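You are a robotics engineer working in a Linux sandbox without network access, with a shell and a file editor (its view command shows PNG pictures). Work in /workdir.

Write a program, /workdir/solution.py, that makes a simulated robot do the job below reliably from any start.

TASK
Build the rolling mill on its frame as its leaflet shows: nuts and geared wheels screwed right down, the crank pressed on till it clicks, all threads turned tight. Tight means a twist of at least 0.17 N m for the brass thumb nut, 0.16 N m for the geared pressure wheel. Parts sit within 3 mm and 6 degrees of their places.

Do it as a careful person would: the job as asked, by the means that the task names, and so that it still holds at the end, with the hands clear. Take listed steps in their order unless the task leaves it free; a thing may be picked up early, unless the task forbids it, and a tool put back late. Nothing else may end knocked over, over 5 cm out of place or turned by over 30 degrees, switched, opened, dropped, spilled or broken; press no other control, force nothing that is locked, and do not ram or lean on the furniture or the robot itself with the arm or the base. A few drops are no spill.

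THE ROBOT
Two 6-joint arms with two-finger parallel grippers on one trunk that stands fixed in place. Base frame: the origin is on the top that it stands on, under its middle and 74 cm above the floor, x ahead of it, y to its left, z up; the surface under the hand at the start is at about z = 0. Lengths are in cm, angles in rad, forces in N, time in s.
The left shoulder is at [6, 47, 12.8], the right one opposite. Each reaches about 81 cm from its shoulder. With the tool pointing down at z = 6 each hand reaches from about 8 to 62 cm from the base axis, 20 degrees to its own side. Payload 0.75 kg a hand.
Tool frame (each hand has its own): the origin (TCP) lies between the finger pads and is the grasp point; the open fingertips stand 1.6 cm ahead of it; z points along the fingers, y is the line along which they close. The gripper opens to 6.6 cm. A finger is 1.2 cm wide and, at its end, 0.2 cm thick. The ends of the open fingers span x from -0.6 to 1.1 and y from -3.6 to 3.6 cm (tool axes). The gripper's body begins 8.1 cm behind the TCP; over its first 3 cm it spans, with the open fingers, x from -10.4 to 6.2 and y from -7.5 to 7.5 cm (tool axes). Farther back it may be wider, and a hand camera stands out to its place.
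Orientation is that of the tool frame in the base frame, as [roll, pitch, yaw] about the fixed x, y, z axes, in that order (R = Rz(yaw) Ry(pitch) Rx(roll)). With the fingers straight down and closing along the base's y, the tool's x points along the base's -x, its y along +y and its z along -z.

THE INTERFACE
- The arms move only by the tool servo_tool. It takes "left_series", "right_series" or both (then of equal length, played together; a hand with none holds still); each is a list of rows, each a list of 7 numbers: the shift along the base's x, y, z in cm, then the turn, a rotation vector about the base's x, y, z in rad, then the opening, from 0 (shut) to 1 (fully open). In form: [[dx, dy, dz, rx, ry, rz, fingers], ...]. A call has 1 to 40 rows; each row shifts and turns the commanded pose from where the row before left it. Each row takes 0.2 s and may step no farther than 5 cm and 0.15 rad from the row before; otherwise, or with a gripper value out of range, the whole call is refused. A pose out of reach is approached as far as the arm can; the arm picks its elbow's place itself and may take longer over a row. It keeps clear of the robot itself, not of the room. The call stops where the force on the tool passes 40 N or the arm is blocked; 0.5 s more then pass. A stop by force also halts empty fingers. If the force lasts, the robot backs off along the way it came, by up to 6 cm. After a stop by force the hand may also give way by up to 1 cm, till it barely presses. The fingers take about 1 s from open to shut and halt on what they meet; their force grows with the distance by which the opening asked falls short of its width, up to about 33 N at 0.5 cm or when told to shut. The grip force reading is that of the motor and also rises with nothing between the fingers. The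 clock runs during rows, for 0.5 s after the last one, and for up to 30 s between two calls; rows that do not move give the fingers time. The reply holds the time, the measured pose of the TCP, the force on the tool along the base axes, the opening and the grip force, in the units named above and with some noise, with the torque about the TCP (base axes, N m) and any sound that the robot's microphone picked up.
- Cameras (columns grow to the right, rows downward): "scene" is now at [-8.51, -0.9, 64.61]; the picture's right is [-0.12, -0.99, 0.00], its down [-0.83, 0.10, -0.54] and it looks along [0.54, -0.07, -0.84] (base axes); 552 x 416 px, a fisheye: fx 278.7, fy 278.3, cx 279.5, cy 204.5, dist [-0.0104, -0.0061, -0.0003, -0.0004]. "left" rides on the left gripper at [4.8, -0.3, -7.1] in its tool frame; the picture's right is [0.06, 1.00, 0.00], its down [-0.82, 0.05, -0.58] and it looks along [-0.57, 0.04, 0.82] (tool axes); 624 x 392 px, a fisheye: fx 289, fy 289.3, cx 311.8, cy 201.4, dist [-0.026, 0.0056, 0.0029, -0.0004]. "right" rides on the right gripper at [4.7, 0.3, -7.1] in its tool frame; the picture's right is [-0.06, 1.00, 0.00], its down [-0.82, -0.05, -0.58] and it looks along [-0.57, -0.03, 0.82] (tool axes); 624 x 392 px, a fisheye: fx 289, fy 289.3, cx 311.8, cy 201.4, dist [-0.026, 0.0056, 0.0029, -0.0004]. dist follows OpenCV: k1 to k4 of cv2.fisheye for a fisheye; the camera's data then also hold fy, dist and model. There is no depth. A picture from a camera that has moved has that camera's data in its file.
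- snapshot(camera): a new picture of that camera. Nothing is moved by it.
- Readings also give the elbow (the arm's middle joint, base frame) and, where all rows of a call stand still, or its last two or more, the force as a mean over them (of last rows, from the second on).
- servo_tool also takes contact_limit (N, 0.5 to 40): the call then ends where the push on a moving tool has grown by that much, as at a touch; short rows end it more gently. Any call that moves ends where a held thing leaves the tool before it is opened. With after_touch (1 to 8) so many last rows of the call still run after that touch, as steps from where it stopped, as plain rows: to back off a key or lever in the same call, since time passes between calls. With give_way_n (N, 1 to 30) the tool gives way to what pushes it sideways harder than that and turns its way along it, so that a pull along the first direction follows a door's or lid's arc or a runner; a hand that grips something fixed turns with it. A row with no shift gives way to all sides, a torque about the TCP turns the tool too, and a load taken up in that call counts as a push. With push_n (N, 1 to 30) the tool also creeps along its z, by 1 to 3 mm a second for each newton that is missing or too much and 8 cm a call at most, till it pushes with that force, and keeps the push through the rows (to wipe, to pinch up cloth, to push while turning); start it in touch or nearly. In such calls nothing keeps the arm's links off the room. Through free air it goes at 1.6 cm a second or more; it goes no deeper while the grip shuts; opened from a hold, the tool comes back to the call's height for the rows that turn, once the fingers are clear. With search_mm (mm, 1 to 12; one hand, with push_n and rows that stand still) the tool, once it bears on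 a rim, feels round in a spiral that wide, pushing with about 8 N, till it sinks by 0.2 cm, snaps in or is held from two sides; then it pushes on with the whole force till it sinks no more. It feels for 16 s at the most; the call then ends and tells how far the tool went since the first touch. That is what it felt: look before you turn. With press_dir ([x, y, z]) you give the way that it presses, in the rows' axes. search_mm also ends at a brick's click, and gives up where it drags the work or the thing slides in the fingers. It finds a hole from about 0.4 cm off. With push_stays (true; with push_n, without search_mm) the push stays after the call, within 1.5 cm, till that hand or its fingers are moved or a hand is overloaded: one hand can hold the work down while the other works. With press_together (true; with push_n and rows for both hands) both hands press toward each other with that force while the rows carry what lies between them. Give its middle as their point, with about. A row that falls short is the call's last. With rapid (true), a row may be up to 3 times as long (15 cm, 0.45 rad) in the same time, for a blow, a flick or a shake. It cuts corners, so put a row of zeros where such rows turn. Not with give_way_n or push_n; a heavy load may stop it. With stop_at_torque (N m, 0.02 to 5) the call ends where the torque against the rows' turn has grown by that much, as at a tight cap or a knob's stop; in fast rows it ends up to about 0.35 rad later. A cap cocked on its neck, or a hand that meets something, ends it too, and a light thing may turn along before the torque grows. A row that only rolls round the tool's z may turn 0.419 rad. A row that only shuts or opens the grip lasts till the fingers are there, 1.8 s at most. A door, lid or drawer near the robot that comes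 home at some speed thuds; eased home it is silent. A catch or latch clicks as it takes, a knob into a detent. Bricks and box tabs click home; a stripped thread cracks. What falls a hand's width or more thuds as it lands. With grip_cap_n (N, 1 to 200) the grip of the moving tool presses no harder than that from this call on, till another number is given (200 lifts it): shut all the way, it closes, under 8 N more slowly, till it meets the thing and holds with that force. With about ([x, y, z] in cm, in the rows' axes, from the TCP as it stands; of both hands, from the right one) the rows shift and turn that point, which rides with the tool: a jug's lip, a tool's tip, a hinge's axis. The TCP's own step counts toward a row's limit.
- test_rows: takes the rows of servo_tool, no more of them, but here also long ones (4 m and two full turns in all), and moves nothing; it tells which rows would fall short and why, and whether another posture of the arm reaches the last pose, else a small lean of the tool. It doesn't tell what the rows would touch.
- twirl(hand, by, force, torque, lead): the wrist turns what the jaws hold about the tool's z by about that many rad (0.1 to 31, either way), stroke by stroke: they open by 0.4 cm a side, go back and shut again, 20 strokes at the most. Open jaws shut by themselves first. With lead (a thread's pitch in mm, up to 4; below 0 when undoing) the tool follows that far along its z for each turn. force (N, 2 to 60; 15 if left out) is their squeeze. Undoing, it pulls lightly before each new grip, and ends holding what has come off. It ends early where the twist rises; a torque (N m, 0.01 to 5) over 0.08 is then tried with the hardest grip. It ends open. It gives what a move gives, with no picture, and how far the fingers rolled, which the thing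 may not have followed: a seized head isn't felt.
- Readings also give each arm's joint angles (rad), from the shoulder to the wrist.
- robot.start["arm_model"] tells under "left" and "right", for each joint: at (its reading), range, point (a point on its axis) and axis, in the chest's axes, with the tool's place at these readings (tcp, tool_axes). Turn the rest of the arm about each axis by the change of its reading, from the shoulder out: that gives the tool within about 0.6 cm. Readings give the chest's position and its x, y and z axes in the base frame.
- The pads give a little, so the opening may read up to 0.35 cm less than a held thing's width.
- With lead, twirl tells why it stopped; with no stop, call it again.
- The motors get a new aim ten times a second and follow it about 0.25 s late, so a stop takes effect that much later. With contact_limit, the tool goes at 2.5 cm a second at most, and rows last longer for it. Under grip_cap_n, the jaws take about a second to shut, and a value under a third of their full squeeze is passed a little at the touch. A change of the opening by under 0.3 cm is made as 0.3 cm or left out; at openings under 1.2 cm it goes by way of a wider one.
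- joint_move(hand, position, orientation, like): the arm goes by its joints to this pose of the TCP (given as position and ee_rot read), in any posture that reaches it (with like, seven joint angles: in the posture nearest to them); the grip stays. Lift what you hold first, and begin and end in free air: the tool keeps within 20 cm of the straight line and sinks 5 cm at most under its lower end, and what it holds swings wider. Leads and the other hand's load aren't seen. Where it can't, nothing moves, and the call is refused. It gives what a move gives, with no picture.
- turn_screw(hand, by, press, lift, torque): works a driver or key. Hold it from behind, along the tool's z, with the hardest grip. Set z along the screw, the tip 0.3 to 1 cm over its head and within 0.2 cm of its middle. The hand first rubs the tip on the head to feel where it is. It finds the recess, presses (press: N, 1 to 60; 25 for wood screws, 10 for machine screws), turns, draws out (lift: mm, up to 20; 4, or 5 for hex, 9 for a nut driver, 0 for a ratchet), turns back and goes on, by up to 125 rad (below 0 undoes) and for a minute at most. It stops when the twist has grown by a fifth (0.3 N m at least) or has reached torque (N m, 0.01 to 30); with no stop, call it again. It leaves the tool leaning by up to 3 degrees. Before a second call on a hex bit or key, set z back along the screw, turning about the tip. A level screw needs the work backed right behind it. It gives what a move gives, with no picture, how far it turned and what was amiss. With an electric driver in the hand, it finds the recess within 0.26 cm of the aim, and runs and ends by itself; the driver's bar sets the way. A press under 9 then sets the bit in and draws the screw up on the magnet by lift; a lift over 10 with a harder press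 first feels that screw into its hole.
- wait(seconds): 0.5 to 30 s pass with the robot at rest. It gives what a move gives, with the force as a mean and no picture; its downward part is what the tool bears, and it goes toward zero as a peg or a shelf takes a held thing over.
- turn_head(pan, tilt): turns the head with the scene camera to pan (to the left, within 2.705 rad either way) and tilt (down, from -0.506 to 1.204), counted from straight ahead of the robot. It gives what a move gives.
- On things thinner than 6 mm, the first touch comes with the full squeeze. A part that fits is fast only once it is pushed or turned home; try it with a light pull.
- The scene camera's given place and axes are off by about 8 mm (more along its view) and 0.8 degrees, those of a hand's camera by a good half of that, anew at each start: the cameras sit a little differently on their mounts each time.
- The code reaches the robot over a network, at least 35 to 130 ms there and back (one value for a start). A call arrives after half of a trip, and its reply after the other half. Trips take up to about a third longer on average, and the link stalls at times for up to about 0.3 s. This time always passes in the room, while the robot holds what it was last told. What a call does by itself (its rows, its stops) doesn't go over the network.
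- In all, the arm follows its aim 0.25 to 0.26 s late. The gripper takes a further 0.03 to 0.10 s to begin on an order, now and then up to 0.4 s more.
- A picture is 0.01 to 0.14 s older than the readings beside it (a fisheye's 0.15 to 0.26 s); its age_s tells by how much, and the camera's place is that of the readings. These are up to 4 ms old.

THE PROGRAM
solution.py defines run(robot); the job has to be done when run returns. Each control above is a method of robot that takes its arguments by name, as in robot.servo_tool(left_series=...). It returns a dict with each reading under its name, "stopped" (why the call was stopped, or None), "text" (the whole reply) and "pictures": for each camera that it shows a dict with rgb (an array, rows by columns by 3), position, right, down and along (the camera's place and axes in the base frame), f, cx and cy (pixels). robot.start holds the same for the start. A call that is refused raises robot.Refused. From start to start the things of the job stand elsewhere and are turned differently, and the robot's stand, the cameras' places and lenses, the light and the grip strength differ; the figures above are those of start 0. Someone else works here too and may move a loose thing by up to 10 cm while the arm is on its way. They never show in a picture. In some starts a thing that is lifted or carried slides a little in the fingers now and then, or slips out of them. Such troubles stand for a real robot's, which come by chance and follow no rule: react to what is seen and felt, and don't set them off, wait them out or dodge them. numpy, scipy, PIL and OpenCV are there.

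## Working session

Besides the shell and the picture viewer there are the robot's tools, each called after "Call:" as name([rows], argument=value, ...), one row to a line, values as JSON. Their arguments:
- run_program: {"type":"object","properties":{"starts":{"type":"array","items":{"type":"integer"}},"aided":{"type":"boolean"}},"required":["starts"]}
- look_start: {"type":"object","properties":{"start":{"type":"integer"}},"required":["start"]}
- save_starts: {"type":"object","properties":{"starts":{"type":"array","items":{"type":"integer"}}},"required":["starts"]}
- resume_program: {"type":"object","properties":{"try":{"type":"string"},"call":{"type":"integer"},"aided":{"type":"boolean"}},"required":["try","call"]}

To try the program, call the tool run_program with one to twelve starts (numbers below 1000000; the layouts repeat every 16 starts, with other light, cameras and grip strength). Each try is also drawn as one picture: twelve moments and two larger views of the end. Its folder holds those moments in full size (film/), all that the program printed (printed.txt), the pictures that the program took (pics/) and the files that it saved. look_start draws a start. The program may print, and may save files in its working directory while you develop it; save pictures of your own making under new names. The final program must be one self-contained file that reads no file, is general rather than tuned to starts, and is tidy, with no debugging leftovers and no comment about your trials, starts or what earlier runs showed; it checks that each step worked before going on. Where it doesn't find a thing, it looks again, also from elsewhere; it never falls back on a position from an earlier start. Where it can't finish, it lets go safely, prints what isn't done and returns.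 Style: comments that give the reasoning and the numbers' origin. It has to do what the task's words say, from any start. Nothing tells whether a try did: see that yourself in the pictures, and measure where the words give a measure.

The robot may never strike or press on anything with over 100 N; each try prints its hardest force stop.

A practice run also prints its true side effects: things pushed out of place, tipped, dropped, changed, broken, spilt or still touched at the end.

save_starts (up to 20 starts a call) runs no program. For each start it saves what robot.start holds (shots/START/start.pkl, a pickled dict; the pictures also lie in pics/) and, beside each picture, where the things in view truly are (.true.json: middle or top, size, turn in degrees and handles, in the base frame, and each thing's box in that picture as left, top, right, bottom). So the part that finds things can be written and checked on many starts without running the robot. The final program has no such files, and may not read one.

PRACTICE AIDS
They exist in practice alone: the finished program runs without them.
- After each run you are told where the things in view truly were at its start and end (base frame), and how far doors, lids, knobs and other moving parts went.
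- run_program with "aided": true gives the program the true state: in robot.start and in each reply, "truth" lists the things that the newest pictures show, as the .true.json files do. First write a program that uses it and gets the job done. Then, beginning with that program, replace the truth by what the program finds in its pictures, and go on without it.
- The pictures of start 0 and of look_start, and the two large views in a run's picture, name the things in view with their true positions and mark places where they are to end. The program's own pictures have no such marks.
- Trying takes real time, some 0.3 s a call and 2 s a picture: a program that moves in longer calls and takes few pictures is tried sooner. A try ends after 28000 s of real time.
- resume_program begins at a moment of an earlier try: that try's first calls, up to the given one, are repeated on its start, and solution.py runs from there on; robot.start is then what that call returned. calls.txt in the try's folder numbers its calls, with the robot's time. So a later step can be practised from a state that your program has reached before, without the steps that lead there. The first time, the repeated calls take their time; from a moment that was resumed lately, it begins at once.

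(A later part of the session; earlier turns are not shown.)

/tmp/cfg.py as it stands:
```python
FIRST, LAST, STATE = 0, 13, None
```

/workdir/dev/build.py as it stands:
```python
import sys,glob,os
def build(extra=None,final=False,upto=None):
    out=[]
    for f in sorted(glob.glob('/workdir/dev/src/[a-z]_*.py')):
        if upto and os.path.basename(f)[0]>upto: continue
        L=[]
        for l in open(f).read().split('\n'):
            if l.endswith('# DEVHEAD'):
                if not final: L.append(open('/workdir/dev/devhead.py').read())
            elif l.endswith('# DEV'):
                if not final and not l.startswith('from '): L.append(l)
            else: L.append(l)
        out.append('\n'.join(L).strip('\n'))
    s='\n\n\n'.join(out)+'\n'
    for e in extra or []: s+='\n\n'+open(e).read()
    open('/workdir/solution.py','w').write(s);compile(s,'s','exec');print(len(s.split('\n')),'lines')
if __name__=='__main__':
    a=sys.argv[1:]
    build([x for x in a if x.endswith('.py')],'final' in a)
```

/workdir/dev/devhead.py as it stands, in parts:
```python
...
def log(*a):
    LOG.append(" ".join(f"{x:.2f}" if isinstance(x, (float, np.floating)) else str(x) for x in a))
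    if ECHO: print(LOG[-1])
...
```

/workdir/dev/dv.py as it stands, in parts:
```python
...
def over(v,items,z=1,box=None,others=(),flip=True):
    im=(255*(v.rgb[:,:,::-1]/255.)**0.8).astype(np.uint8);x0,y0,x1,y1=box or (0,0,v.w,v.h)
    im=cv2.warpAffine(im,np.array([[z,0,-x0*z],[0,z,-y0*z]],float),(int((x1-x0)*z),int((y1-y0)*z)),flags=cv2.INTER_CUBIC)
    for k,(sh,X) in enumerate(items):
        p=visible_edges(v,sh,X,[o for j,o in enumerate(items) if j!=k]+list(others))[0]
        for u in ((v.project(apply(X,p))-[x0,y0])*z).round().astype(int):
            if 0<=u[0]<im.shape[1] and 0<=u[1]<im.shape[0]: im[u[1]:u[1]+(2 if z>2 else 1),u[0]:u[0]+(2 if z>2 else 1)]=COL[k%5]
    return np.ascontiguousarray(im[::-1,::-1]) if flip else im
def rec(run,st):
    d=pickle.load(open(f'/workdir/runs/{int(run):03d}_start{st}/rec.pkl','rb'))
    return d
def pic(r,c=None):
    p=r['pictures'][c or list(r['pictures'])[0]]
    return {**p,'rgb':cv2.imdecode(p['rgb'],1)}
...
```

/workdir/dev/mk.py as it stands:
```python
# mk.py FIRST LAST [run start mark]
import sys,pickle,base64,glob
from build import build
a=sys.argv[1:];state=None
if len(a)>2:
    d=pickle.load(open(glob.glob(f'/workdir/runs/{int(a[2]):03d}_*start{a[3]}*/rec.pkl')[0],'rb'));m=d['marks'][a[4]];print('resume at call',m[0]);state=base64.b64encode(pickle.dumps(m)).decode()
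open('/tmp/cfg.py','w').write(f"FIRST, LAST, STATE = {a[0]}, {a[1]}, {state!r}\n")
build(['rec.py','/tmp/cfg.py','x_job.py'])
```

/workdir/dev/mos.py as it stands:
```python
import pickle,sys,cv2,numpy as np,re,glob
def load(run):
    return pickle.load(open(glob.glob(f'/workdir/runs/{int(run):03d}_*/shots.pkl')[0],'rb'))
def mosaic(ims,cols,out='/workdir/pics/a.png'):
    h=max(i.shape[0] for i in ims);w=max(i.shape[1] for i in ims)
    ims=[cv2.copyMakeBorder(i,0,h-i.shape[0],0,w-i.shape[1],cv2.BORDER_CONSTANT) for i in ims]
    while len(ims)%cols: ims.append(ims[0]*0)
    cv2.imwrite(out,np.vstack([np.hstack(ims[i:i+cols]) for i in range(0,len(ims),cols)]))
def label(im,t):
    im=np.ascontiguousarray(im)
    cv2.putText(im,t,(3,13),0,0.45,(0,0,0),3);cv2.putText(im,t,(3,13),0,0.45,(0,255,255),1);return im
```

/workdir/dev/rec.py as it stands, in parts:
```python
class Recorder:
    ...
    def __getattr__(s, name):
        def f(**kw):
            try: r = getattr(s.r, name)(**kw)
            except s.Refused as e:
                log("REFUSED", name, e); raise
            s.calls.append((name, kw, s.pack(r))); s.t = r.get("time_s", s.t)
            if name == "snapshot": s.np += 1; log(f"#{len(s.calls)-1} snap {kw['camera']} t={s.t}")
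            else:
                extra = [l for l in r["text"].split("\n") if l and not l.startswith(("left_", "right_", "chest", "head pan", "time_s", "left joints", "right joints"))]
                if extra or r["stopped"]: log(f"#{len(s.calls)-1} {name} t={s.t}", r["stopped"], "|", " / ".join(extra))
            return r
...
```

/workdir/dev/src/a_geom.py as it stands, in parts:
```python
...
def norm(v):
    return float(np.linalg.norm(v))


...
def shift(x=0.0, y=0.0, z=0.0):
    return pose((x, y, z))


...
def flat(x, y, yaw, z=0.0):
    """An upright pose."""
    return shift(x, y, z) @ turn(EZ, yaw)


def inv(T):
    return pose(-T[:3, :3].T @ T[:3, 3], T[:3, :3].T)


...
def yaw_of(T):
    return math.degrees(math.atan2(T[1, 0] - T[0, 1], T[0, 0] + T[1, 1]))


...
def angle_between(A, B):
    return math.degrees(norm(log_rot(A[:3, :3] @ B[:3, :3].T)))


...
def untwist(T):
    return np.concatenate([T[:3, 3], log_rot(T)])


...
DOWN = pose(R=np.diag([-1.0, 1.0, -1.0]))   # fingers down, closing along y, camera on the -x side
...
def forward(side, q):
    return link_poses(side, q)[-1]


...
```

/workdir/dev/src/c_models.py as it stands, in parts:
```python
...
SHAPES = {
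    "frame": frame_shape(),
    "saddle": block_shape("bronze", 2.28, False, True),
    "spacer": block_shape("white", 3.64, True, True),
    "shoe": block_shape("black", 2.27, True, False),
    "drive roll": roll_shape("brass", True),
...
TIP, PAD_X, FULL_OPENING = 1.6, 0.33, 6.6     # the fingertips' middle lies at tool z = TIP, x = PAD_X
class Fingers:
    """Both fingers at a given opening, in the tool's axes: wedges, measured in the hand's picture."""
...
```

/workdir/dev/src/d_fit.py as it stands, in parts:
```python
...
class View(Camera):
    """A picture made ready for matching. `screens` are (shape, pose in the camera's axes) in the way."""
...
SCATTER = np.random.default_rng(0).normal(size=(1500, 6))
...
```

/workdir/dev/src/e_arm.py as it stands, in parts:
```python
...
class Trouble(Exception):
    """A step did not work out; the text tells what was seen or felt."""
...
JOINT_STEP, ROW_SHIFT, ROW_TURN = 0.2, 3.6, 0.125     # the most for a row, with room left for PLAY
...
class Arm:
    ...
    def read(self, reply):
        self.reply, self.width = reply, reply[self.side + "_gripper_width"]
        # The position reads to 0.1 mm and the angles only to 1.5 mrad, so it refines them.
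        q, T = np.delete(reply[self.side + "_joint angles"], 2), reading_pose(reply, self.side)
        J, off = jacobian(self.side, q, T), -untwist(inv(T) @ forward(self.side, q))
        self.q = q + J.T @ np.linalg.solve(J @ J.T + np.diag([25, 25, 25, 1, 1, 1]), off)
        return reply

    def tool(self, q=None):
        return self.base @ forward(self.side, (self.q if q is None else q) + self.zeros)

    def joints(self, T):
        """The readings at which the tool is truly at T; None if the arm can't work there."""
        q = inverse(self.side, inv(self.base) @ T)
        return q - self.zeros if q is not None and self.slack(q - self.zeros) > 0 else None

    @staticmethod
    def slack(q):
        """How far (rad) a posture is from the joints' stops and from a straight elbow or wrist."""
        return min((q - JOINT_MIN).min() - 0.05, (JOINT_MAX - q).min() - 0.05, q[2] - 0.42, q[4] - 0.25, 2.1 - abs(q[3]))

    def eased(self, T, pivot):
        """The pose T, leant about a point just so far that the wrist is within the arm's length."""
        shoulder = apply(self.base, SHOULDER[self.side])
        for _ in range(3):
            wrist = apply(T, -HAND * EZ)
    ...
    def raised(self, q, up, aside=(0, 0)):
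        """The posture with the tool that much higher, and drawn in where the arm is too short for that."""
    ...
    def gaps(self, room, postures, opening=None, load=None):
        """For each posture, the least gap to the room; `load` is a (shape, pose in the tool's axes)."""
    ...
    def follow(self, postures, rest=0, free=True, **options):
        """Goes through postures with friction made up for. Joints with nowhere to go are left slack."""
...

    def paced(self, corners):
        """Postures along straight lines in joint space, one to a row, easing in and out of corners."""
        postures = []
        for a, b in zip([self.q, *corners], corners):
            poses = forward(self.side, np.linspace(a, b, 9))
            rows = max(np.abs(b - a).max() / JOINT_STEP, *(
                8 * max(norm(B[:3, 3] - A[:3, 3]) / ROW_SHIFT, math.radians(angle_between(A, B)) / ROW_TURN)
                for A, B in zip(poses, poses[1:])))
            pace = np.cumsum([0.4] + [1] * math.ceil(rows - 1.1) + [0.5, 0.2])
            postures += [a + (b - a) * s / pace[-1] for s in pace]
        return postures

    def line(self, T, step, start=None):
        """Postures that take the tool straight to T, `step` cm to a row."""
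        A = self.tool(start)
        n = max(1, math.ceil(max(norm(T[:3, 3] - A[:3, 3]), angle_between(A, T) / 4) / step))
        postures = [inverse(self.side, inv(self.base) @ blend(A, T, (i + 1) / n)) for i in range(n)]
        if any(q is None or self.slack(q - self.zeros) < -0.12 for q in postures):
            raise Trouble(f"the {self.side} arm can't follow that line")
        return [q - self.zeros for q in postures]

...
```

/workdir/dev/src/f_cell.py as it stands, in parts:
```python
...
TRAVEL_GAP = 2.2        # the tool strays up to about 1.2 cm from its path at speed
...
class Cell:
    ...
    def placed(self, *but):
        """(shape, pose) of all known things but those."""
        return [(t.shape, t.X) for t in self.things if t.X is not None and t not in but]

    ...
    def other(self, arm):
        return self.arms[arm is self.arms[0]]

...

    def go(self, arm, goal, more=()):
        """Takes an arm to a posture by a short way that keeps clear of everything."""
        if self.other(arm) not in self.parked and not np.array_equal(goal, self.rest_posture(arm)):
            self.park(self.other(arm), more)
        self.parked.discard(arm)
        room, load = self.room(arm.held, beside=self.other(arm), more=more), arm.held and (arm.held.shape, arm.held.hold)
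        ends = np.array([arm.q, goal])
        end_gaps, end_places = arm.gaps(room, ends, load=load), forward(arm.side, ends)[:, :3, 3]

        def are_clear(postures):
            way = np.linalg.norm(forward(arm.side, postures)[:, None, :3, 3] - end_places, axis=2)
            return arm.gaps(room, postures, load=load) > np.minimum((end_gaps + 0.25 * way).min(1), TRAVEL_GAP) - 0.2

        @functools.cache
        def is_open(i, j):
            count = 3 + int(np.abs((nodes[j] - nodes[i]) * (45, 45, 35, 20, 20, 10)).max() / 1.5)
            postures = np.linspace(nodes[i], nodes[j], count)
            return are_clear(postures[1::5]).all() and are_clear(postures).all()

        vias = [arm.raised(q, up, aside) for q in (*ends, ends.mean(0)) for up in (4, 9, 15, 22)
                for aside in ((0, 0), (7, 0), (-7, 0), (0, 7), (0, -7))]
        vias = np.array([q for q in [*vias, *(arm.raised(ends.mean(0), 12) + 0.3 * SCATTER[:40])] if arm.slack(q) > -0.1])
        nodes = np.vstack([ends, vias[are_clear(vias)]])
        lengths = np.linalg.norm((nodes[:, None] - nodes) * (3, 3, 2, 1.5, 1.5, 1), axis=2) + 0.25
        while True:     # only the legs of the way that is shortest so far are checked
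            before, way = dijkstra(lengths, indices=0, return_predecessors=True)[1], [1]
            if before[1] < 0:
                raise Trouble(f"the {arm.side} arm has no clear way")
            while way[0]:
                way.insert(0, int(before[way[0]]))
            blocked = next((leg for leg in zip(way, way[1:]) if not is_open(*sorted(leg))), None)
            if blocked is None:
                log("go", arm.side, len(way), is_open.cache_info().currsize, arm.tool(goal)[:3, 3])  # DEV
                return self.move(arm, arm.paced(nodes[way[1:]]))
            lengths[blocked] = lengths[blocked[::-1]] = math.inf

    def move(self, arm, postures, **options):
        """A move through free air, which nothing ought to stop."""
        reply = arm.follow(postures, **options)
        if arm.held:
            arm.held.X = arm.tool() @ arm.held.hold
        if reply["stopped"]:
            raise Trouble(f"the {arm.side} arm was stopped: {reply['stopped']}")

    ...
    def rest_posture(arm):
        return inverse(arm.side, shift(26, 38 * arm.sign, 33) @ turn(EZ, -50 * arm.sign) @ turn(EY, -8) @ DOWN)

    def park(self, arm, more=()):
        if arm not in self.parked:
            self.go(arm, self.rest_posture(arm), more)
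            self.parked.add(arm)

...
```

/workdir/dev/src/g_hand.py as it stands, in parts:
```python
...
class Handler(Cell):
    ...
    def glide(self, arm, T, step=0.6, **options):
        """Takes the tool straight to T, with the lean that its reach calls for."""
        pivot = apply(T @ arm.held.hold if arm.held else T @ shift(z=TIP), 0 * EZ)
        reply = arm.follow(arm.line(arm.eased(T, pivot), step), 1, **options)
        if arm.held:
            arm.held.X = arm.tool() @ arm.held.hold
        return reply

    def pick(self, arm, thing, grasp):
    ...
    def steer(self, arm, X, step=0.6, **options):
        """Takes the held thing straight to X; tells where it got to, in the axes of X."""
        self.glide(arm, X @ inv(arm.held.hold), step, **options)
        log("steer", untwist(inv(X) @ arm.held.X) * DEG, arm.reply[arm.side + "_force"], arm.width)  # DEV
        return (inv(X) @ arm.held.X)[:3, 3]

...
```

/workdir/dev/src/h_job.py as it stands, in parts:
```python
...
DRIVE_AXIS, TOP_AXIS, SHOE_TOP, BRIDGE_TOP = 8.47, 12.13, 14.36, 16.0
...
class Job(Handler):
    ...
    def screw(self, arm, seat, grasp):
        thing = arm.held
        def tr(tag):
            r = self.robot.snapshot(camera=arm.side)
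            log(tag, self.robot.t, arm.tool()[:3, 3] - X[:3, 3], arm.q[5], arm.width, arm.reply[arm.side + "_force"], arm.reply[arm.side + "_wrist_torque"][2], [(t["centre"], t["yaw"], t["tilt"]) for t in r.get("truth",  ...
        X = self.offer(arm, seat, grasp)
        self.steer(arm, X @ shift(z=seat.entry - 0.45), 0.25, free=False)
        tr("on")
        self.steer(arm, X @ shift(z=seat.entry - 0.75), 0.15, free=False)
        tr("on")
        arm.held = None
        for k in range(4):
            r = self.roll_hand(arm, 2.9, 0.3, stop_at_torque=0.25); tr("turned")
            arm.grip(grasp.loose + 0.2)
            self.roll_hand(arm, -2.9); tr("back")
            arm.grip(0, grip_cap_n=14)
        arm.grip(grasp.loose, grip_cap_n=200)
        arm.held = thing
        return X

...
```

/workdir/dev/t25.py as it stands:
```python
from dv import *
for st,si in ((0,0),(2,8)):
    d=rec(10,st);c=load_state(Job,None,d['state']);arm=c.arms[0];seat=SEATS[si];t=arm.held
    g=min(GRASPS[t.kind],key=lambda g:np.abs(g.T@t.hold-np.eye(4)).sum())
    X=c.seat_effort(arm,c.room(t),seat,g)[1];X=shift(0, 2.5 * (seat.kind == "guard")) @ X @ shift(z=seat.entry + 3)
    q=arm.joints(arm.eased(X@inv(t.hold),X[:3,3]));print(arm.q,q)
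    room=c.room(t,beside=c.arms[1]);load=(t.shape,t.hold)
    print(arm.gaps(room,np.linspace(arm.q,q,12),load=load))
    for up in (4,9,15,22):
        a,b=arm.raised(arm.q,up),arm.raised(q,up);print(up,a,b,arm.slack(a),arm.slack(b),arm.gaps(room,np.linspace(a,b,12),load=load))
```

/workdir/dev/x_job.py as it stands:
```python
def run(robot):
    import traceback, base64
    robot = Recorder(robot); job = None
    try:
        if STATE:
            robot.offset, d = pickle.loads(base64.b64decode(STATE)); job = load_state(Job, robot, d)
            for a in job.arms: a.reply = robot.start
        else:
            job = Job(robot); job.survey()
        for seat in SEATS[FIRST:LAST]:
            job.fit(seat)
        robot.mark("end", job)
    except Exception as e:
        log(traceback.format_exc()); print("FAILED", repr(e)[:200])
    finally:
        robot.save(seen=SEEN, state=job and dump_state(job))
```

```bash
cd /workdir/dev; ./lg 12 0 "== bridge" "^locate\|altern\|^pick\|^lifted\|^held" 60; ./lg 12 0 "== " "" 1000 | grep -B6 -A2 "passed its limit"; echo; grep -A22 "== top roll" /workdir/runs/012_start3/log.txt | grep -v snap | cut -c1-150
```

```text
===== bridge 373.60
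fetch bridge left lean 0 [13.11 3.86 -.02] relay False
grip 3.58 3.60 33.00
steer [ .09 -.04 -.32 -.2 -.12 .41] [2.7, -5.1, -3.6] 3.58
offer [ .09 -.04 -.32 -.22 -.13 .41]
steer [ .05 -.03 -.05 -.21 -.07 .41] [6.0, -11.2, -1.3] 3.58
entered after 1
steer [ .02 .06 .57 .74 .42 -.01] [5.1, -8.8, -.4] 3.58
===== gear side nut 397.30
fetch gear side nut left lean 0 [-13.47 -9.79 . ] relay False
grip 2.02 2.27 33.00
steer [-.06 .04 .17 -.13 -.01 .06] [.3, -2.3, .3] 2.02
offer [-.01 .01 .22 -.15 .21 .36]
steer [-.03 .03 .37 . .29 .16] [.6, -1.5, 12.5] 2.02
on 419.30 [-.15 -.01 2.68] 1.06 2.02 [.6, -1.5, 12.5] .06 [([29.3, 7.1, 17.5], 158.0, 0)]
steer [-.04 .02 .66 -.25 .75 .12] [1.5, -1.6, 14.1] 2.02
on 421.20 [-.15 -.01 2.67] 1.06 2.02 [1.5, -1.6, 14.1] .08 [([29.3, 7.1, 17.5], 158.0, 0)]
turned 423.90 [ .11 -.12 2.6 ] -2.88 2.02 [1.9, -2.1, 1.9] .07 [([29.3, 7.1, 17.4], -68.0, 0)]
back 428.70 [ .08 -.29 2.58] 2.89 3.11 [2.3, -4.2, 1.4] -.05 [([29.3, 7.1, 17.4], -68.0, 0)]
turned 434.10 [ .55 -.54 2.5 ] -2.89 1.85 [3.4, -5.5, .1] .07 [([29.3, 7.1, 17.4], .0, 0)]
#274 servo_tool t=437.9 stopped in row 9 (left hand): the force on the tool passed its limit at 60 N (the readings are from after the stop)
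back 437.90 [1.07 2.54 2.41] -.08 3.14 [-2.5, 2.7, -1.1] .00 [([29.3, 7.1, 17.4], 17.0, 0)]
#276 servo_tool t=440.2 None | stops so far: 1, the hardest at 60 N
#277 servo_tool t=442.4 None | stops so far: 1, the hardest at 60 N
turned 442.40 [1.54 2.27 2.41] -2.91 .00 [.0, -1.3, 1.7] .04 [([29.3, 7.1, 17.4], 17.0, 0)]
#279 servo_tool t=444.1 None | stops so far: 1, the hardest at 60 N
#280 servo_tool t=447.7 None | stops so far: 1, the hardest at 60 N
back 447.70 [2.3 2.76 2.36] 2.86 3.19 [.4, -.9, .6] -.06 [([29.3, 7.1, 17.3], -43.0, 0)]
#282 servo_tool t=449.8 None | stops so far: 1, the hardest at 60 N
#283 servo_tool t=453.4 None | stops so far: 1, the hardest at 60 N
turned 453.40 [2.68 2.65 2.11] -2.90 .00 [1.7, -2.8, .8] .02 [([29.3, 7.1, 17.3], -43.0, 0)]
#285 servo_tool t=454.7 None | stops so far: 1, the hardest at 60 N
#286 servo_tool t=458.2 None | stops so far: 1, the hardest at 60 N
back 458.20 [2.88 2.53 2.12] 2.86 3.19 [2.2, -.6, 2.3] -.08 [([29.3, 7.1, 17.3], -54.0, 0)]
#288 servo_tool t=460.5 None | stops so far: 1, the hardest at 60 N
#289 servo_tool t=461.6 None | stops so far: 1, the hardest at 60 N
#290 servo_tool t=462.4 None | stops so far: 1, the hardest at 60 N
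#291 servo_tool t=463.9 None | stops so far: 1, the hardest at 60 N
===== crank side nut 463.90
fetch crank side nut right lean 0 [ -4.63 -16.12 -.05] relay False
#293 servo_tool t=470.3 None | stops so far: 1, the hardest at 60 N
#294 servo_tool t=473.6 None | stops so far: 1, the hardest at 60 N
#296 servo_tool t=475.6 None | stops so far: 1, the hardest at 60 N
#298 servo_tool t=477.6 None | stops so far: 1, the hardest at 60 N
#299 servo_tool t=478.8 None | stops so far: 1, the hardest at 60 N
grip 2.18 2.27 33.20
#300 servo_tool t=480.1 None | stops so far: 1, the hardest at 60 N
#302 servo_tool t=484.8 None | stops so far: 1, the hardest at 60 N
#304 servo_tool t=486.7 None | stops so far: 1, the hardest at 60 N
steer [-. .01 .1 .91 -.64 -.06] [-4.4, -8.7, -3.0] 2.18
offer [ .03 .02 .13 .63 -.57 .01]
#306 servo_tool t=488.7 None | stops so far: 1, the hardest at 60 N
steer [-.02 -.01 .2 .55 -.34 .02] [-2.8, -3.8, -9.9] 2.18
on 488.70 [-.06 -.09 2.82] -.03 2.18 [-2.8, -3.8, -9.9] -.04 [([34.7, -1.1, 17.6], -123.0, 0)]
#308 servo_tool t=490.4 None | stops so far: 1, the hardest at 60 N
steer [ .01 .02 .49 .66 -.35 .01] [2.3, 3.2, 10.8] 2.18
on 490.40 [-.03 -.06 2.81] -.03 2.18 [2.3, 3.2, 10.8] .00 [([34.7, -1.1, 17.5], -123.0, 0)]
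#310 servo_tool t=492.7 None | stops so far: 1, the hardest at 60 N
turned 492.70 [.01 .04 2.76] 2.89 2.18 [.0, 2.5, .8] .06 [([34.7, -1.1, 17.5], 68.0, 0)]
#312 servo_tool t=494.6 None | stops so far: 1, the hardest at 60 N
on 419.30 [-.15 -.01 2.68] 1.06 2.02 [.6, -1.5, 12.5] .06 [([29.3, 7.1, 17.5], 158.0, 0)]
steer [-.04 .02 .66 -.25 .75 .12] [1.5, -1.6, 14.1] 2.02
on 421.20 [-.15 -.01 2.67] 1.06 2.02 [1.5, -1.6, 14.1] .08 [([29.3, 7.1, 17.5], 158.0, 0)]
turned 423.90 [ .11 -.12 2.6 ] -2.88 2.02 [1.9, -2.1, 1.9] .07 [([29.3, 7.1, 17.4], -68.0, 0)]
back 428.70 [ .08 -.29 2.58] 2.89 3.11 [2.3, -4.2, 1.4] -.05 [([29.3, 7.1, 17.4], -68.0, 0)]
turned 434.10 [ .55 -.54 2.5 ] -2.89 1.85 [3.4, -5.5, .1] .07 [([29.3, 7.1, 17.4], .0, 0)]
#274 servo_tool t=437.9 stopped in row 9 (left hand): the force on the tool passed its limit at 60 N (the readings are from after the stop)
back 437.90 [1.07 2.54 2.41] -.08 3.14 [-2.5, 2.7, -1.1] .00 [([29.3, 7.1, 17.4], 17.0, 0)]
#276 servo_tool t=440.2 None | stops so far: 1, the hardest at 60 N

===== top roll 293.80
plan top roll picks 23 ends 8 both 6
fetch top roll right lean 0 [-15.45  17.28   2.68] relay False
go right 3 7 [-15.75  15.49  11.06]
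locate top roll 0.30 0.71 [ 0.01  0.12 -0.03 -0.05 -0.01 -0.08]
locate top roll 0.33 0.65 [-0.01 -0.1   0.11 -0.05 -0.    0.1 ]
pick error [0.26 0.12 1.92]
pick error [ 0.05 -0.06  1.79]
grip 3.43 3.48 32.20
lifted [-0.06 -0.1   3.85] [-0.4, -7.2, -7.5]
  held alternatives 0.27 0.27 0.27 0.23
held top roll 0.27 0.62 587.00 [ 0.    0.01 -0.05  0.07 -0.03  0.09]
go right 3 19 [ 0.01  0.2  20.42]
#179 servo_tool t=309.2 stopped in row 4 (right hand): the force on the tool passed its limit at 40 N (the readings are from after the stop); the comm
Traceback (most recent call last):
  File "solution.py", line 1791, in run
    job.fit(seat)
    ~~~~~~~^^^^^^
  File "solution.py", line 1735, in fit
    X = way(arm, seat, grasp)
```

```bash
cd /workdir/dev && sed -i 's/"left joints", "right joints"))\]/"left joints", "right joints", "stops so far"))]/' rec.py && sed -i 's/for st,si in ((0,0),(2,8)):/for st,si in ((4,1),):/; s/rec(10,st)/rec(12,st)/' t25.py && python t25.py; ./lg 12 0 "== crank side nut" "^locate\|altern\|^pick\|^lifted\|^held\|stops so" 60 | tail -8;  ./lg 12 4 "== crank side sad" "" 12
```

```text
[ 0.81  0.53  1.42 -0.1   1.02 -2.59] [0.89 0.47 1.02 0.19 1.78 0.85]
[ 0.7  -0.03  0.01  0.79  0.09 -0.34 -0.45 -0.49 -0.74 -0.09 -0.19  1.39]
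4 [ 0.81  0.48  1.36 -0.1   1.13 -2.6 ] [0.89 0.5  0.83 0.2  1.94 0.89] 0.40406047238090564 0.21373102347296952 [1.46 2.04 2.79 1.96 0.9  0.91 0.74 0.16 0.33 1.84 3.   3.  ]
9 [ 0.81  0.45  1.25 -0.09  1.27 -2.61] [0.89 0.46 0.72 0.22 2.08 0.92] 0.38928736618006604 0.06965672370005542 [3.   3.   3.   2.86 2.44 2.53 3.   3.   3.   3.   3.   3.  ]
15 [ 0.81  0.44  1.06 -0.09  1.47 -2.63] [0.89 0.32 0.72 0.24 2.14 0.96] 0.3714324969496204 0.01000000000000005 [3. 3. 3. 3. 3. 3. 3. 3. 3. 3. 3. 3.]
22 [ 0.81  0.5   0.72 -0.09  1.74 -2.66] [0.89 0.13 0.72 0.28 2.14 1.02] 0.30223952983596375 0.01000000000000005 [3. 3. 3. 3. 3. 3. 3. 3. 3. 3. 3. 3.]
turned 492.70 [.01 .04 2.76] 2.89 2.18 [.0, 2.5, .8] .06 [([34.7, -1.1, 17.5], 68.0, 0)]
back 498.20 [.04 .14 2.17] -2.89 3.19 [5.2, 9.3, 2.3] -.02 [([34.7, -1.1, 17.5], 68.0, 0)]
turned 503.30 [-.01 -.03 2.43] 2.89 2.07 [3.8, 5.4, 6.3] .07 [([34.7, -1.1, 17.4], 95.0, 0)]
back 507.90 [-.03 -. 2.21] -2.89 3.16 [4.6, 8.0, 2.6] -.07 [([34.7, -1.1, 17.4], 95.0, 0)]
turned 513.20 [.02 .07 1.91] 2.88 2.07 [3.4, 7.4, 5.6] .07 [([34.7, -1.1, 17.3], 141.0, 0)]
back 518.80 [.15 .06 1.73] -2.90 3.16 [4.3, 6.2, 2.8] -.06 [([34.7, -1.1, 17.3], 141.0, 0)]
turned 523.40 [ 1.95 -1.07 1.8 ] -.99 .00 [-2.1, -3.1, -1.1] -.02 [([34.7, -1.1, 17.3], -162.0, 0)]
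back 526.20 [ 3.09 -.51 1.49] -2.86 3.33 [14.1, 20.0, -4.9] -.87 [([34.7, -1.1, 17.3], 179.0, 0)]
===== crank side saddle 129.10
fetch crank side saddle left lean 12 [11.66 -2.15 -.04] relay False
locate saddle .42 .91 [ .02 -.02 .02 .04 -.02 .18]
locate saddle .57 .78 [ .04 .02 -.01 -.04 .15 -.43]
pick error [ .14 -.01 1.59]
grip 2.30 2.31 32.50
lifted [-.15 .06 2.86] [.5, .0, -4.8]
held saddle .50 .51 211.50 [-.01 . -.04 .18 .19 .22]
Traceback (most recent call last):
 File "solution.py", line 1791, in run
 job.fit(seat)
 ~~~~~~~^^^^^^
```

```bash
cd /workdir/dev && cat >> dv.py <<'E'
def seen(d):
    out={}
    for i,T,M,w,things in d['seen']:
        n,kw,r=d['calls'][i];a=[a for a in d['state']['arms'] if a['side']==kw['camera']][0]
        out[i]=(r,a['white'],T,M,w,things)
    return out
def sview(s):
    r,white,T,M,w,things=s;v=View(pic(r),white).placed(T);v.screens=[(Fingers(w),inv(M))];return v,[(SHAPES[k],X) for k,X in things if X is not None]
E
cat > sh.py <<'E'
# sh.py run start z x0,y0,x1,y1 cols i...   (i<0: no overlay)
from dv import *
a=sys.argv[1:];d=rec(a[0],a[1]);S=seen(d);ims=[];box=tuple(map(int,a[3].split(','))) if ',' in a[3] else None
for i in map(int,a[5:]):
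    if i in S: v,items=sview(S[i])
    else: v,items=View(pic(d['calls'][abs(i)][2]),np.ones(3)),[]
    ims.append(label(over(v,items,float(a[2]),box),str(i)))
mosaic(ims,int(a[4]))
E
grep -A45 "== gear side nut" /workdir/runs/012_start0/log.txt | grep snap | tr '\n' ' '; grep -A75 "== crank side nut" /workdir/runs/012_start0/log.txt | grep snap | tr '\n' ' '
```

```text
#250 snap left t=403.6 #252 snap left t=405.6 #256 snap left t=410.4 #258 snap left t=414.9 #260 snap left t=417.0 #262 snap left t=419.3 #264 snap left t=421.2 #266 snap left t=423.9 #269 snap left t=428.7 #272 snap left t=434.1 #275 snap left t=437.9 #278 snap left t=442.4 #295 snap right t=473.6 #297 snap right t=475.6 #301 snap right t=480.1 #303 snap right t=484.8 #305 snap right t=486.7 #307 snap right t=488.7 #309 snap right t=490.4 #311 snap right t=492.7 #314 snap right t=498.2 #317 snap right t=503.3 #320 snap right t=507.9 #323 snap right t=513.2 #326 snap right t=518.8 #329 snap right t=523.4 #332 snap right t=526.2 
```

```bash
cd /workdir/dev && python sh.py 12 0 1.6 202,70,422,290 4 256 260 -266 -272 301 305 -323 -326
```

```text
(no output)
```

View /workdir/pics/a.png

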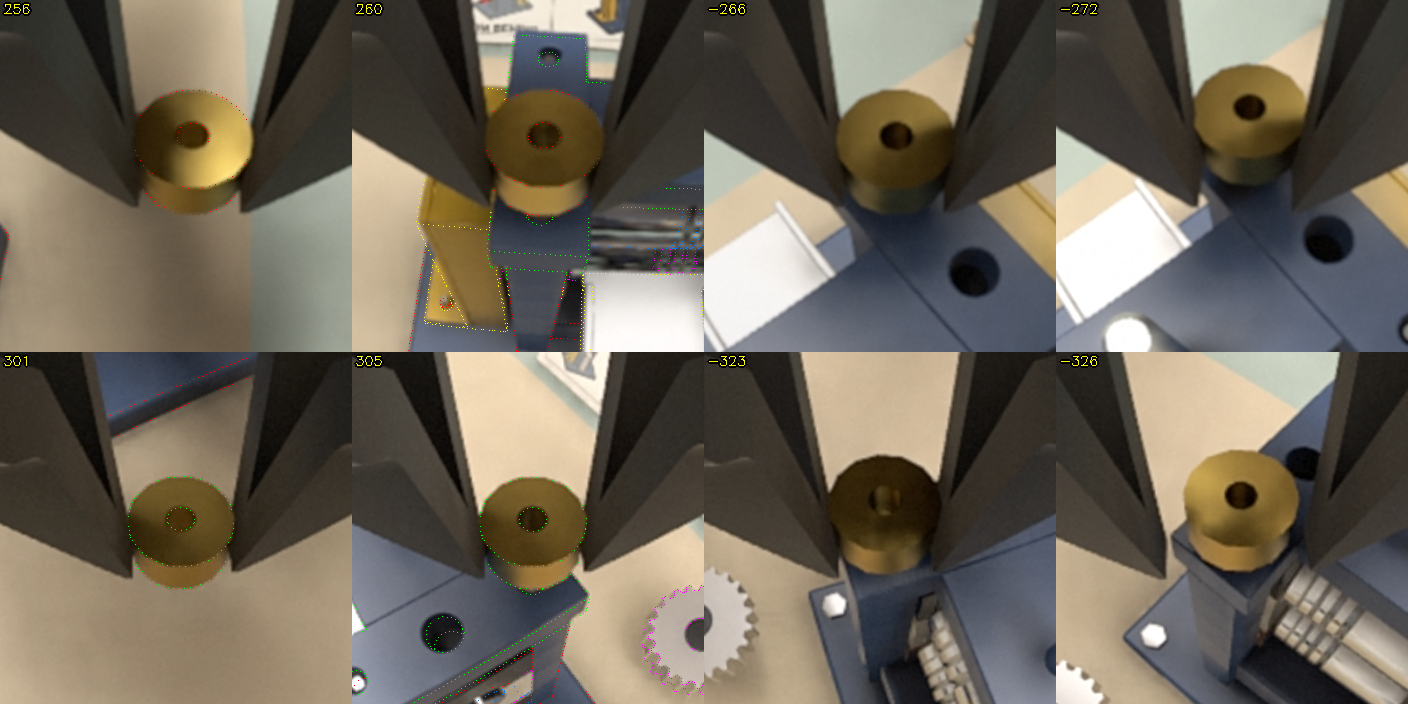

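```bash
cd /workdir/dev && python - <<'E'
p='src/f_cell.py';s=open(p).read()
a=s.index('    def go(self');b=s.index('    def move(self, arm')
s=s[:a]+'''    def go(self, arm, goal, more=()):
        """Takes an arm to a posture through free air, with the other arm out of the way."""
        if not np.array_equal(goal, self.rest_posture(arm)):
            self.park(self.other(arm), more)
        self.parked.discard(arm)
        room = self.room(arm.held, beside=self.other(arm), more=more)
        for pace in (1, 0.35):      # friction alone can pass for a force of 40 N on a stretched arm
            way = self.find_way(arm, room, goal, 0.25) or self.find_way(arm, room, goal, 0.05)
            if not way:
                raise Trouble(f"the {arm.side} arm has no clear way")
            stopped = arm.follow(arm.paced(way, pace))["stopped"]
            if not stopped:
                return
        raise Trouble(f"the {arm.side} arm was {stopped}")

    @staticmethod
    def find_way(arm, room, goal, slope):
        """The corners of a short, clear way. Near its ends, the gap need only grow by `slope`."""
        ends, load = np.array([arm.q, goal]), arm.held and (arm.held.shape, arm.held.hold)
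        end_gaps, end_places = arm.gaps(room, ends, load=load), forward(arm.side, ends)[:, :3, 3]

        def are_clear(postures):
            way = np.linalg.norm(forward(arm.side, postures)[:, None, :3, 3] - end_places, axis=2)
            return arm.gaps(room, postures, load=load) > np.minimum((end_gaps + slope * way).min(1), TRAVEL_GAP) - 0.2

        @functools.cache
        def is_open(i, j):
            count = 3 + int(np.abs((nodes[j] - nodes[i]) * (45, 45, 35, 20, 20, 10)).max() / 1.5)
            postures = np.linspace(nodes[i], nodes[j], count)
            return are_clear(postures[1::5]).all() and are_clear(postures).all()

        vias = [arm.raised(q, up, aside) for q in (*ends, ends.mean(0)) for up in (4, 9, 15, 22)
                for aside in ((0, 0), (7, 0), (-7, 0), (0, 7), (0, -7))]
        vias = np.array([q for q in [*vias, *(arm.raised(ends.mean(0), 12) + 0.3 * SCATTER[:40])] if arm.slack(q) > -0.1])
        nodes = np.vstack([ends, vias[are_clear(vias)]])
        lengths = np.linalg.norm((nodes[:, None] - nodes) * (3, 3, 2, 1.5, 1.5, 1), axis=2) + 0.25
        while True:     # only the legs of the way that is shortest so far are checked
            before, way = dijkstra(lengths, indices=0, return_predecessors=True)[1], [1]
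            if before[1] < 0:
                return None
            while way[0]:
                way.insert(0, int(before[way[0]]))
            blocked = next((leg for leg in zip(way, way[1:]) if not is_open(*sorted(leg))), None)
            if blocked is None:
                log("go", arm.side, slope, len(way), is_open.cache_info().currsize, arm.tool(goal)[:3, 3])  # DEV
                return list(nodes[way[1:]])
            lengths[blocked] = lengths[blocked[::-1]] = math.inf

'''+s[s.index('    @staticmethod\n    def rest_posture'):]
open(p,'w').write(s)
p='src/e_arm.py';s=open(p).read()
a=s.index('    def paced(self');b=s.index('    def line(self')
s=s[:a]+'''    def paced(self, corners, pace):
        """Postures along straight lines in joint space, one to a row: slow at corners and at full stretch."""
        postures = []
        for a, b in zip([self.q, *corners], corners):
            fine = np.linspace(a, b, 17)
            poses = forward(self.side, fine)
            rows = np.cumsum([0] + [
                max(np.abs(b - a).max() / 16 / JOINT_STEP, norm(B[:3, 3] - A[:3, 3]) / ROW_SHIFT,
                    math.radians(angle_between(A, B)) / ROW_TURN) / (pace * np.clip((q[2] - 0.3) / 0.5, 0.3, 1))
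                for q, A, B in zip(fine, poses, poses[1:])])
            done = np.cumsum([0.4] + [1] * math.ceil(rows[-1] - 1.1) + [0.5, 0.2])
            postures += [a + (b - a) * s for s in np.interp(done * rows[-1] / done[-1], rows, np.linspace(0, 1, 17))]
        return postures

'''+s[b:]
s=s.replace('''        self.q = q + J.T @ np.linalg.solve(J @ J.T + np.diag([25, 25, 25, 1, 1, 1]), off)
''','''        self.q = q + J.T @ np.linalg.solve(J @ J.T + np.diag([25, 25, 25, 1, 1, 1]), off)
        if self.held:
            self.held.X = self.tool() @ self.held.hold
''')
open(p,'w').write(s)
p='src/g_hand.py';s=open(p).read()
s=s.replace('''        reply = arm.follow(arm.line(arm.eased(T, pivot), step), 1, **options)
        if arm.held:
            arm.held.X = arm.tool() @ arm.held.hold
        return reply
''','''        return arm.follow(arm.line(arm.eased(T, pivot), step), 1, **options)
''')
open(p,'w').write(s)
p='src/h_job.py';s=open(p).read()
a=s.index('        self.steer(arm, X @ shift(z=seat.entry - 0.75), 0.15');b=s.index('        arm.held = thing\n')
s=s[:a]+'''        log("hold", untwist(thing.hold)[:3])
        arm.held = None
        for k, kw in enumerate((dict(by=12.5, force=12, lead=1.0), dict(by=25, force=12, lead=0.5), dict(by=31, force=12, lead=0.5), dict(by=6, force=12, lead=0.5, torque=0.25))):
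            arm.read(self.robot.twirl(hand=arm.side, **kw)); arm.lead, arm.opening = np.zeros(6), arm.width; tr("twirled")
            self.glide(arm, flat(*X[:2, 3], yaw_of(arm.tool() @ DOWN), BRIDGE_TOP + (0.4 if seat.kind == "nut" else 3.9) + TIP) @ DOWN); tr("centred")
'''+s[b:]
open(p,'w').write(s)
E
python mk.py 11 14 12 0 "gear side nut"
```

```text
resume at call 248
1798 lines
```

```bash
cd /workdir; ls; ls dev dev/src; wc -l dev/src/*.py; cat dev/mk.py; cat dev/lg
```

```text
dev
pics
runs
shots
solution.py
start0
dev:
ba.py
ba5c.pkl
base0.py
build.py
devhead.py
dv.py
fake.py
frames.pkl
kin0.py
lay.py
lg
mk.py
mos.py
photo_base.py
pm.py
rec.py
sag.pkl
sh.py
show.py
src
sv.pkl
t1.py
t10.py
t11.py
t12.py
t13.py
t14.py
t15.py
t16.py
t17.py
t18.py
t19.py
t2.py
t20.py
t21.py
t22.py
t23.py
t24.py
t25.py
t26.py
t27.py
t3.py
t4.py
t5.py
t6.py
t7.py
t8.py
t9.py
x_fine.py
x_job.py
x_s2.py
x_survey.py
zoom.py

dev/src:
a_geom.py
b_shape.py
c_models.py
d_fit.py
e_arm.py
f_cell.py
g_hand.py
h_job.py
  203 dev/src/a_geom.py
  208 dev/src/b_shape.py
  162 dev/src/c_models.py
  358 dev/src/d_fit.py
  250 dev/src/e_arm.py
  227 dev/src/f_cell.py
  202 dev/src/g_hand.py
  124 dev/src/h_job.py
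 1734 total
# mk.py FIRST LAST [run start mark]
import sys,pickle,base64,glob
from build import build
a=sys.argv[1:];state=None
if len(a)>2:
    d=pickle.load(open(glob.glob(f'/workdir/runs/{int(a[2]):03d}_*start{a[3]}*/rec.pkl')[0],'rb'));m=d['marks'][a[4]];print('resume at call',m[0]);state=base64.b64encode(pickle.dumps(m)).decode()
open('/tmp/cfg.py','w').write(f"FIRST, LAST, STATE = {a[0]}, {a[1]}, {state!r}\n")
build(['rec.py','/tmp/cfg.py','x_job.py'])
#!/bin/bash
# lg run start from-pattern [exclude] [n]
grep -v "^#.*snap\|^find\|^plan\|^go\|^frame${4:+\\|$4}" /workdir/runs/$(printf %03d $1)_*start$2*/log.txt | sed -n "/$3/,\$p" | sed -E 's/ +/ /g; s/([ [-])0\./\1./g; s/; the commanded pose.*//' | cut -c1-420 | head -${5:-60}
```

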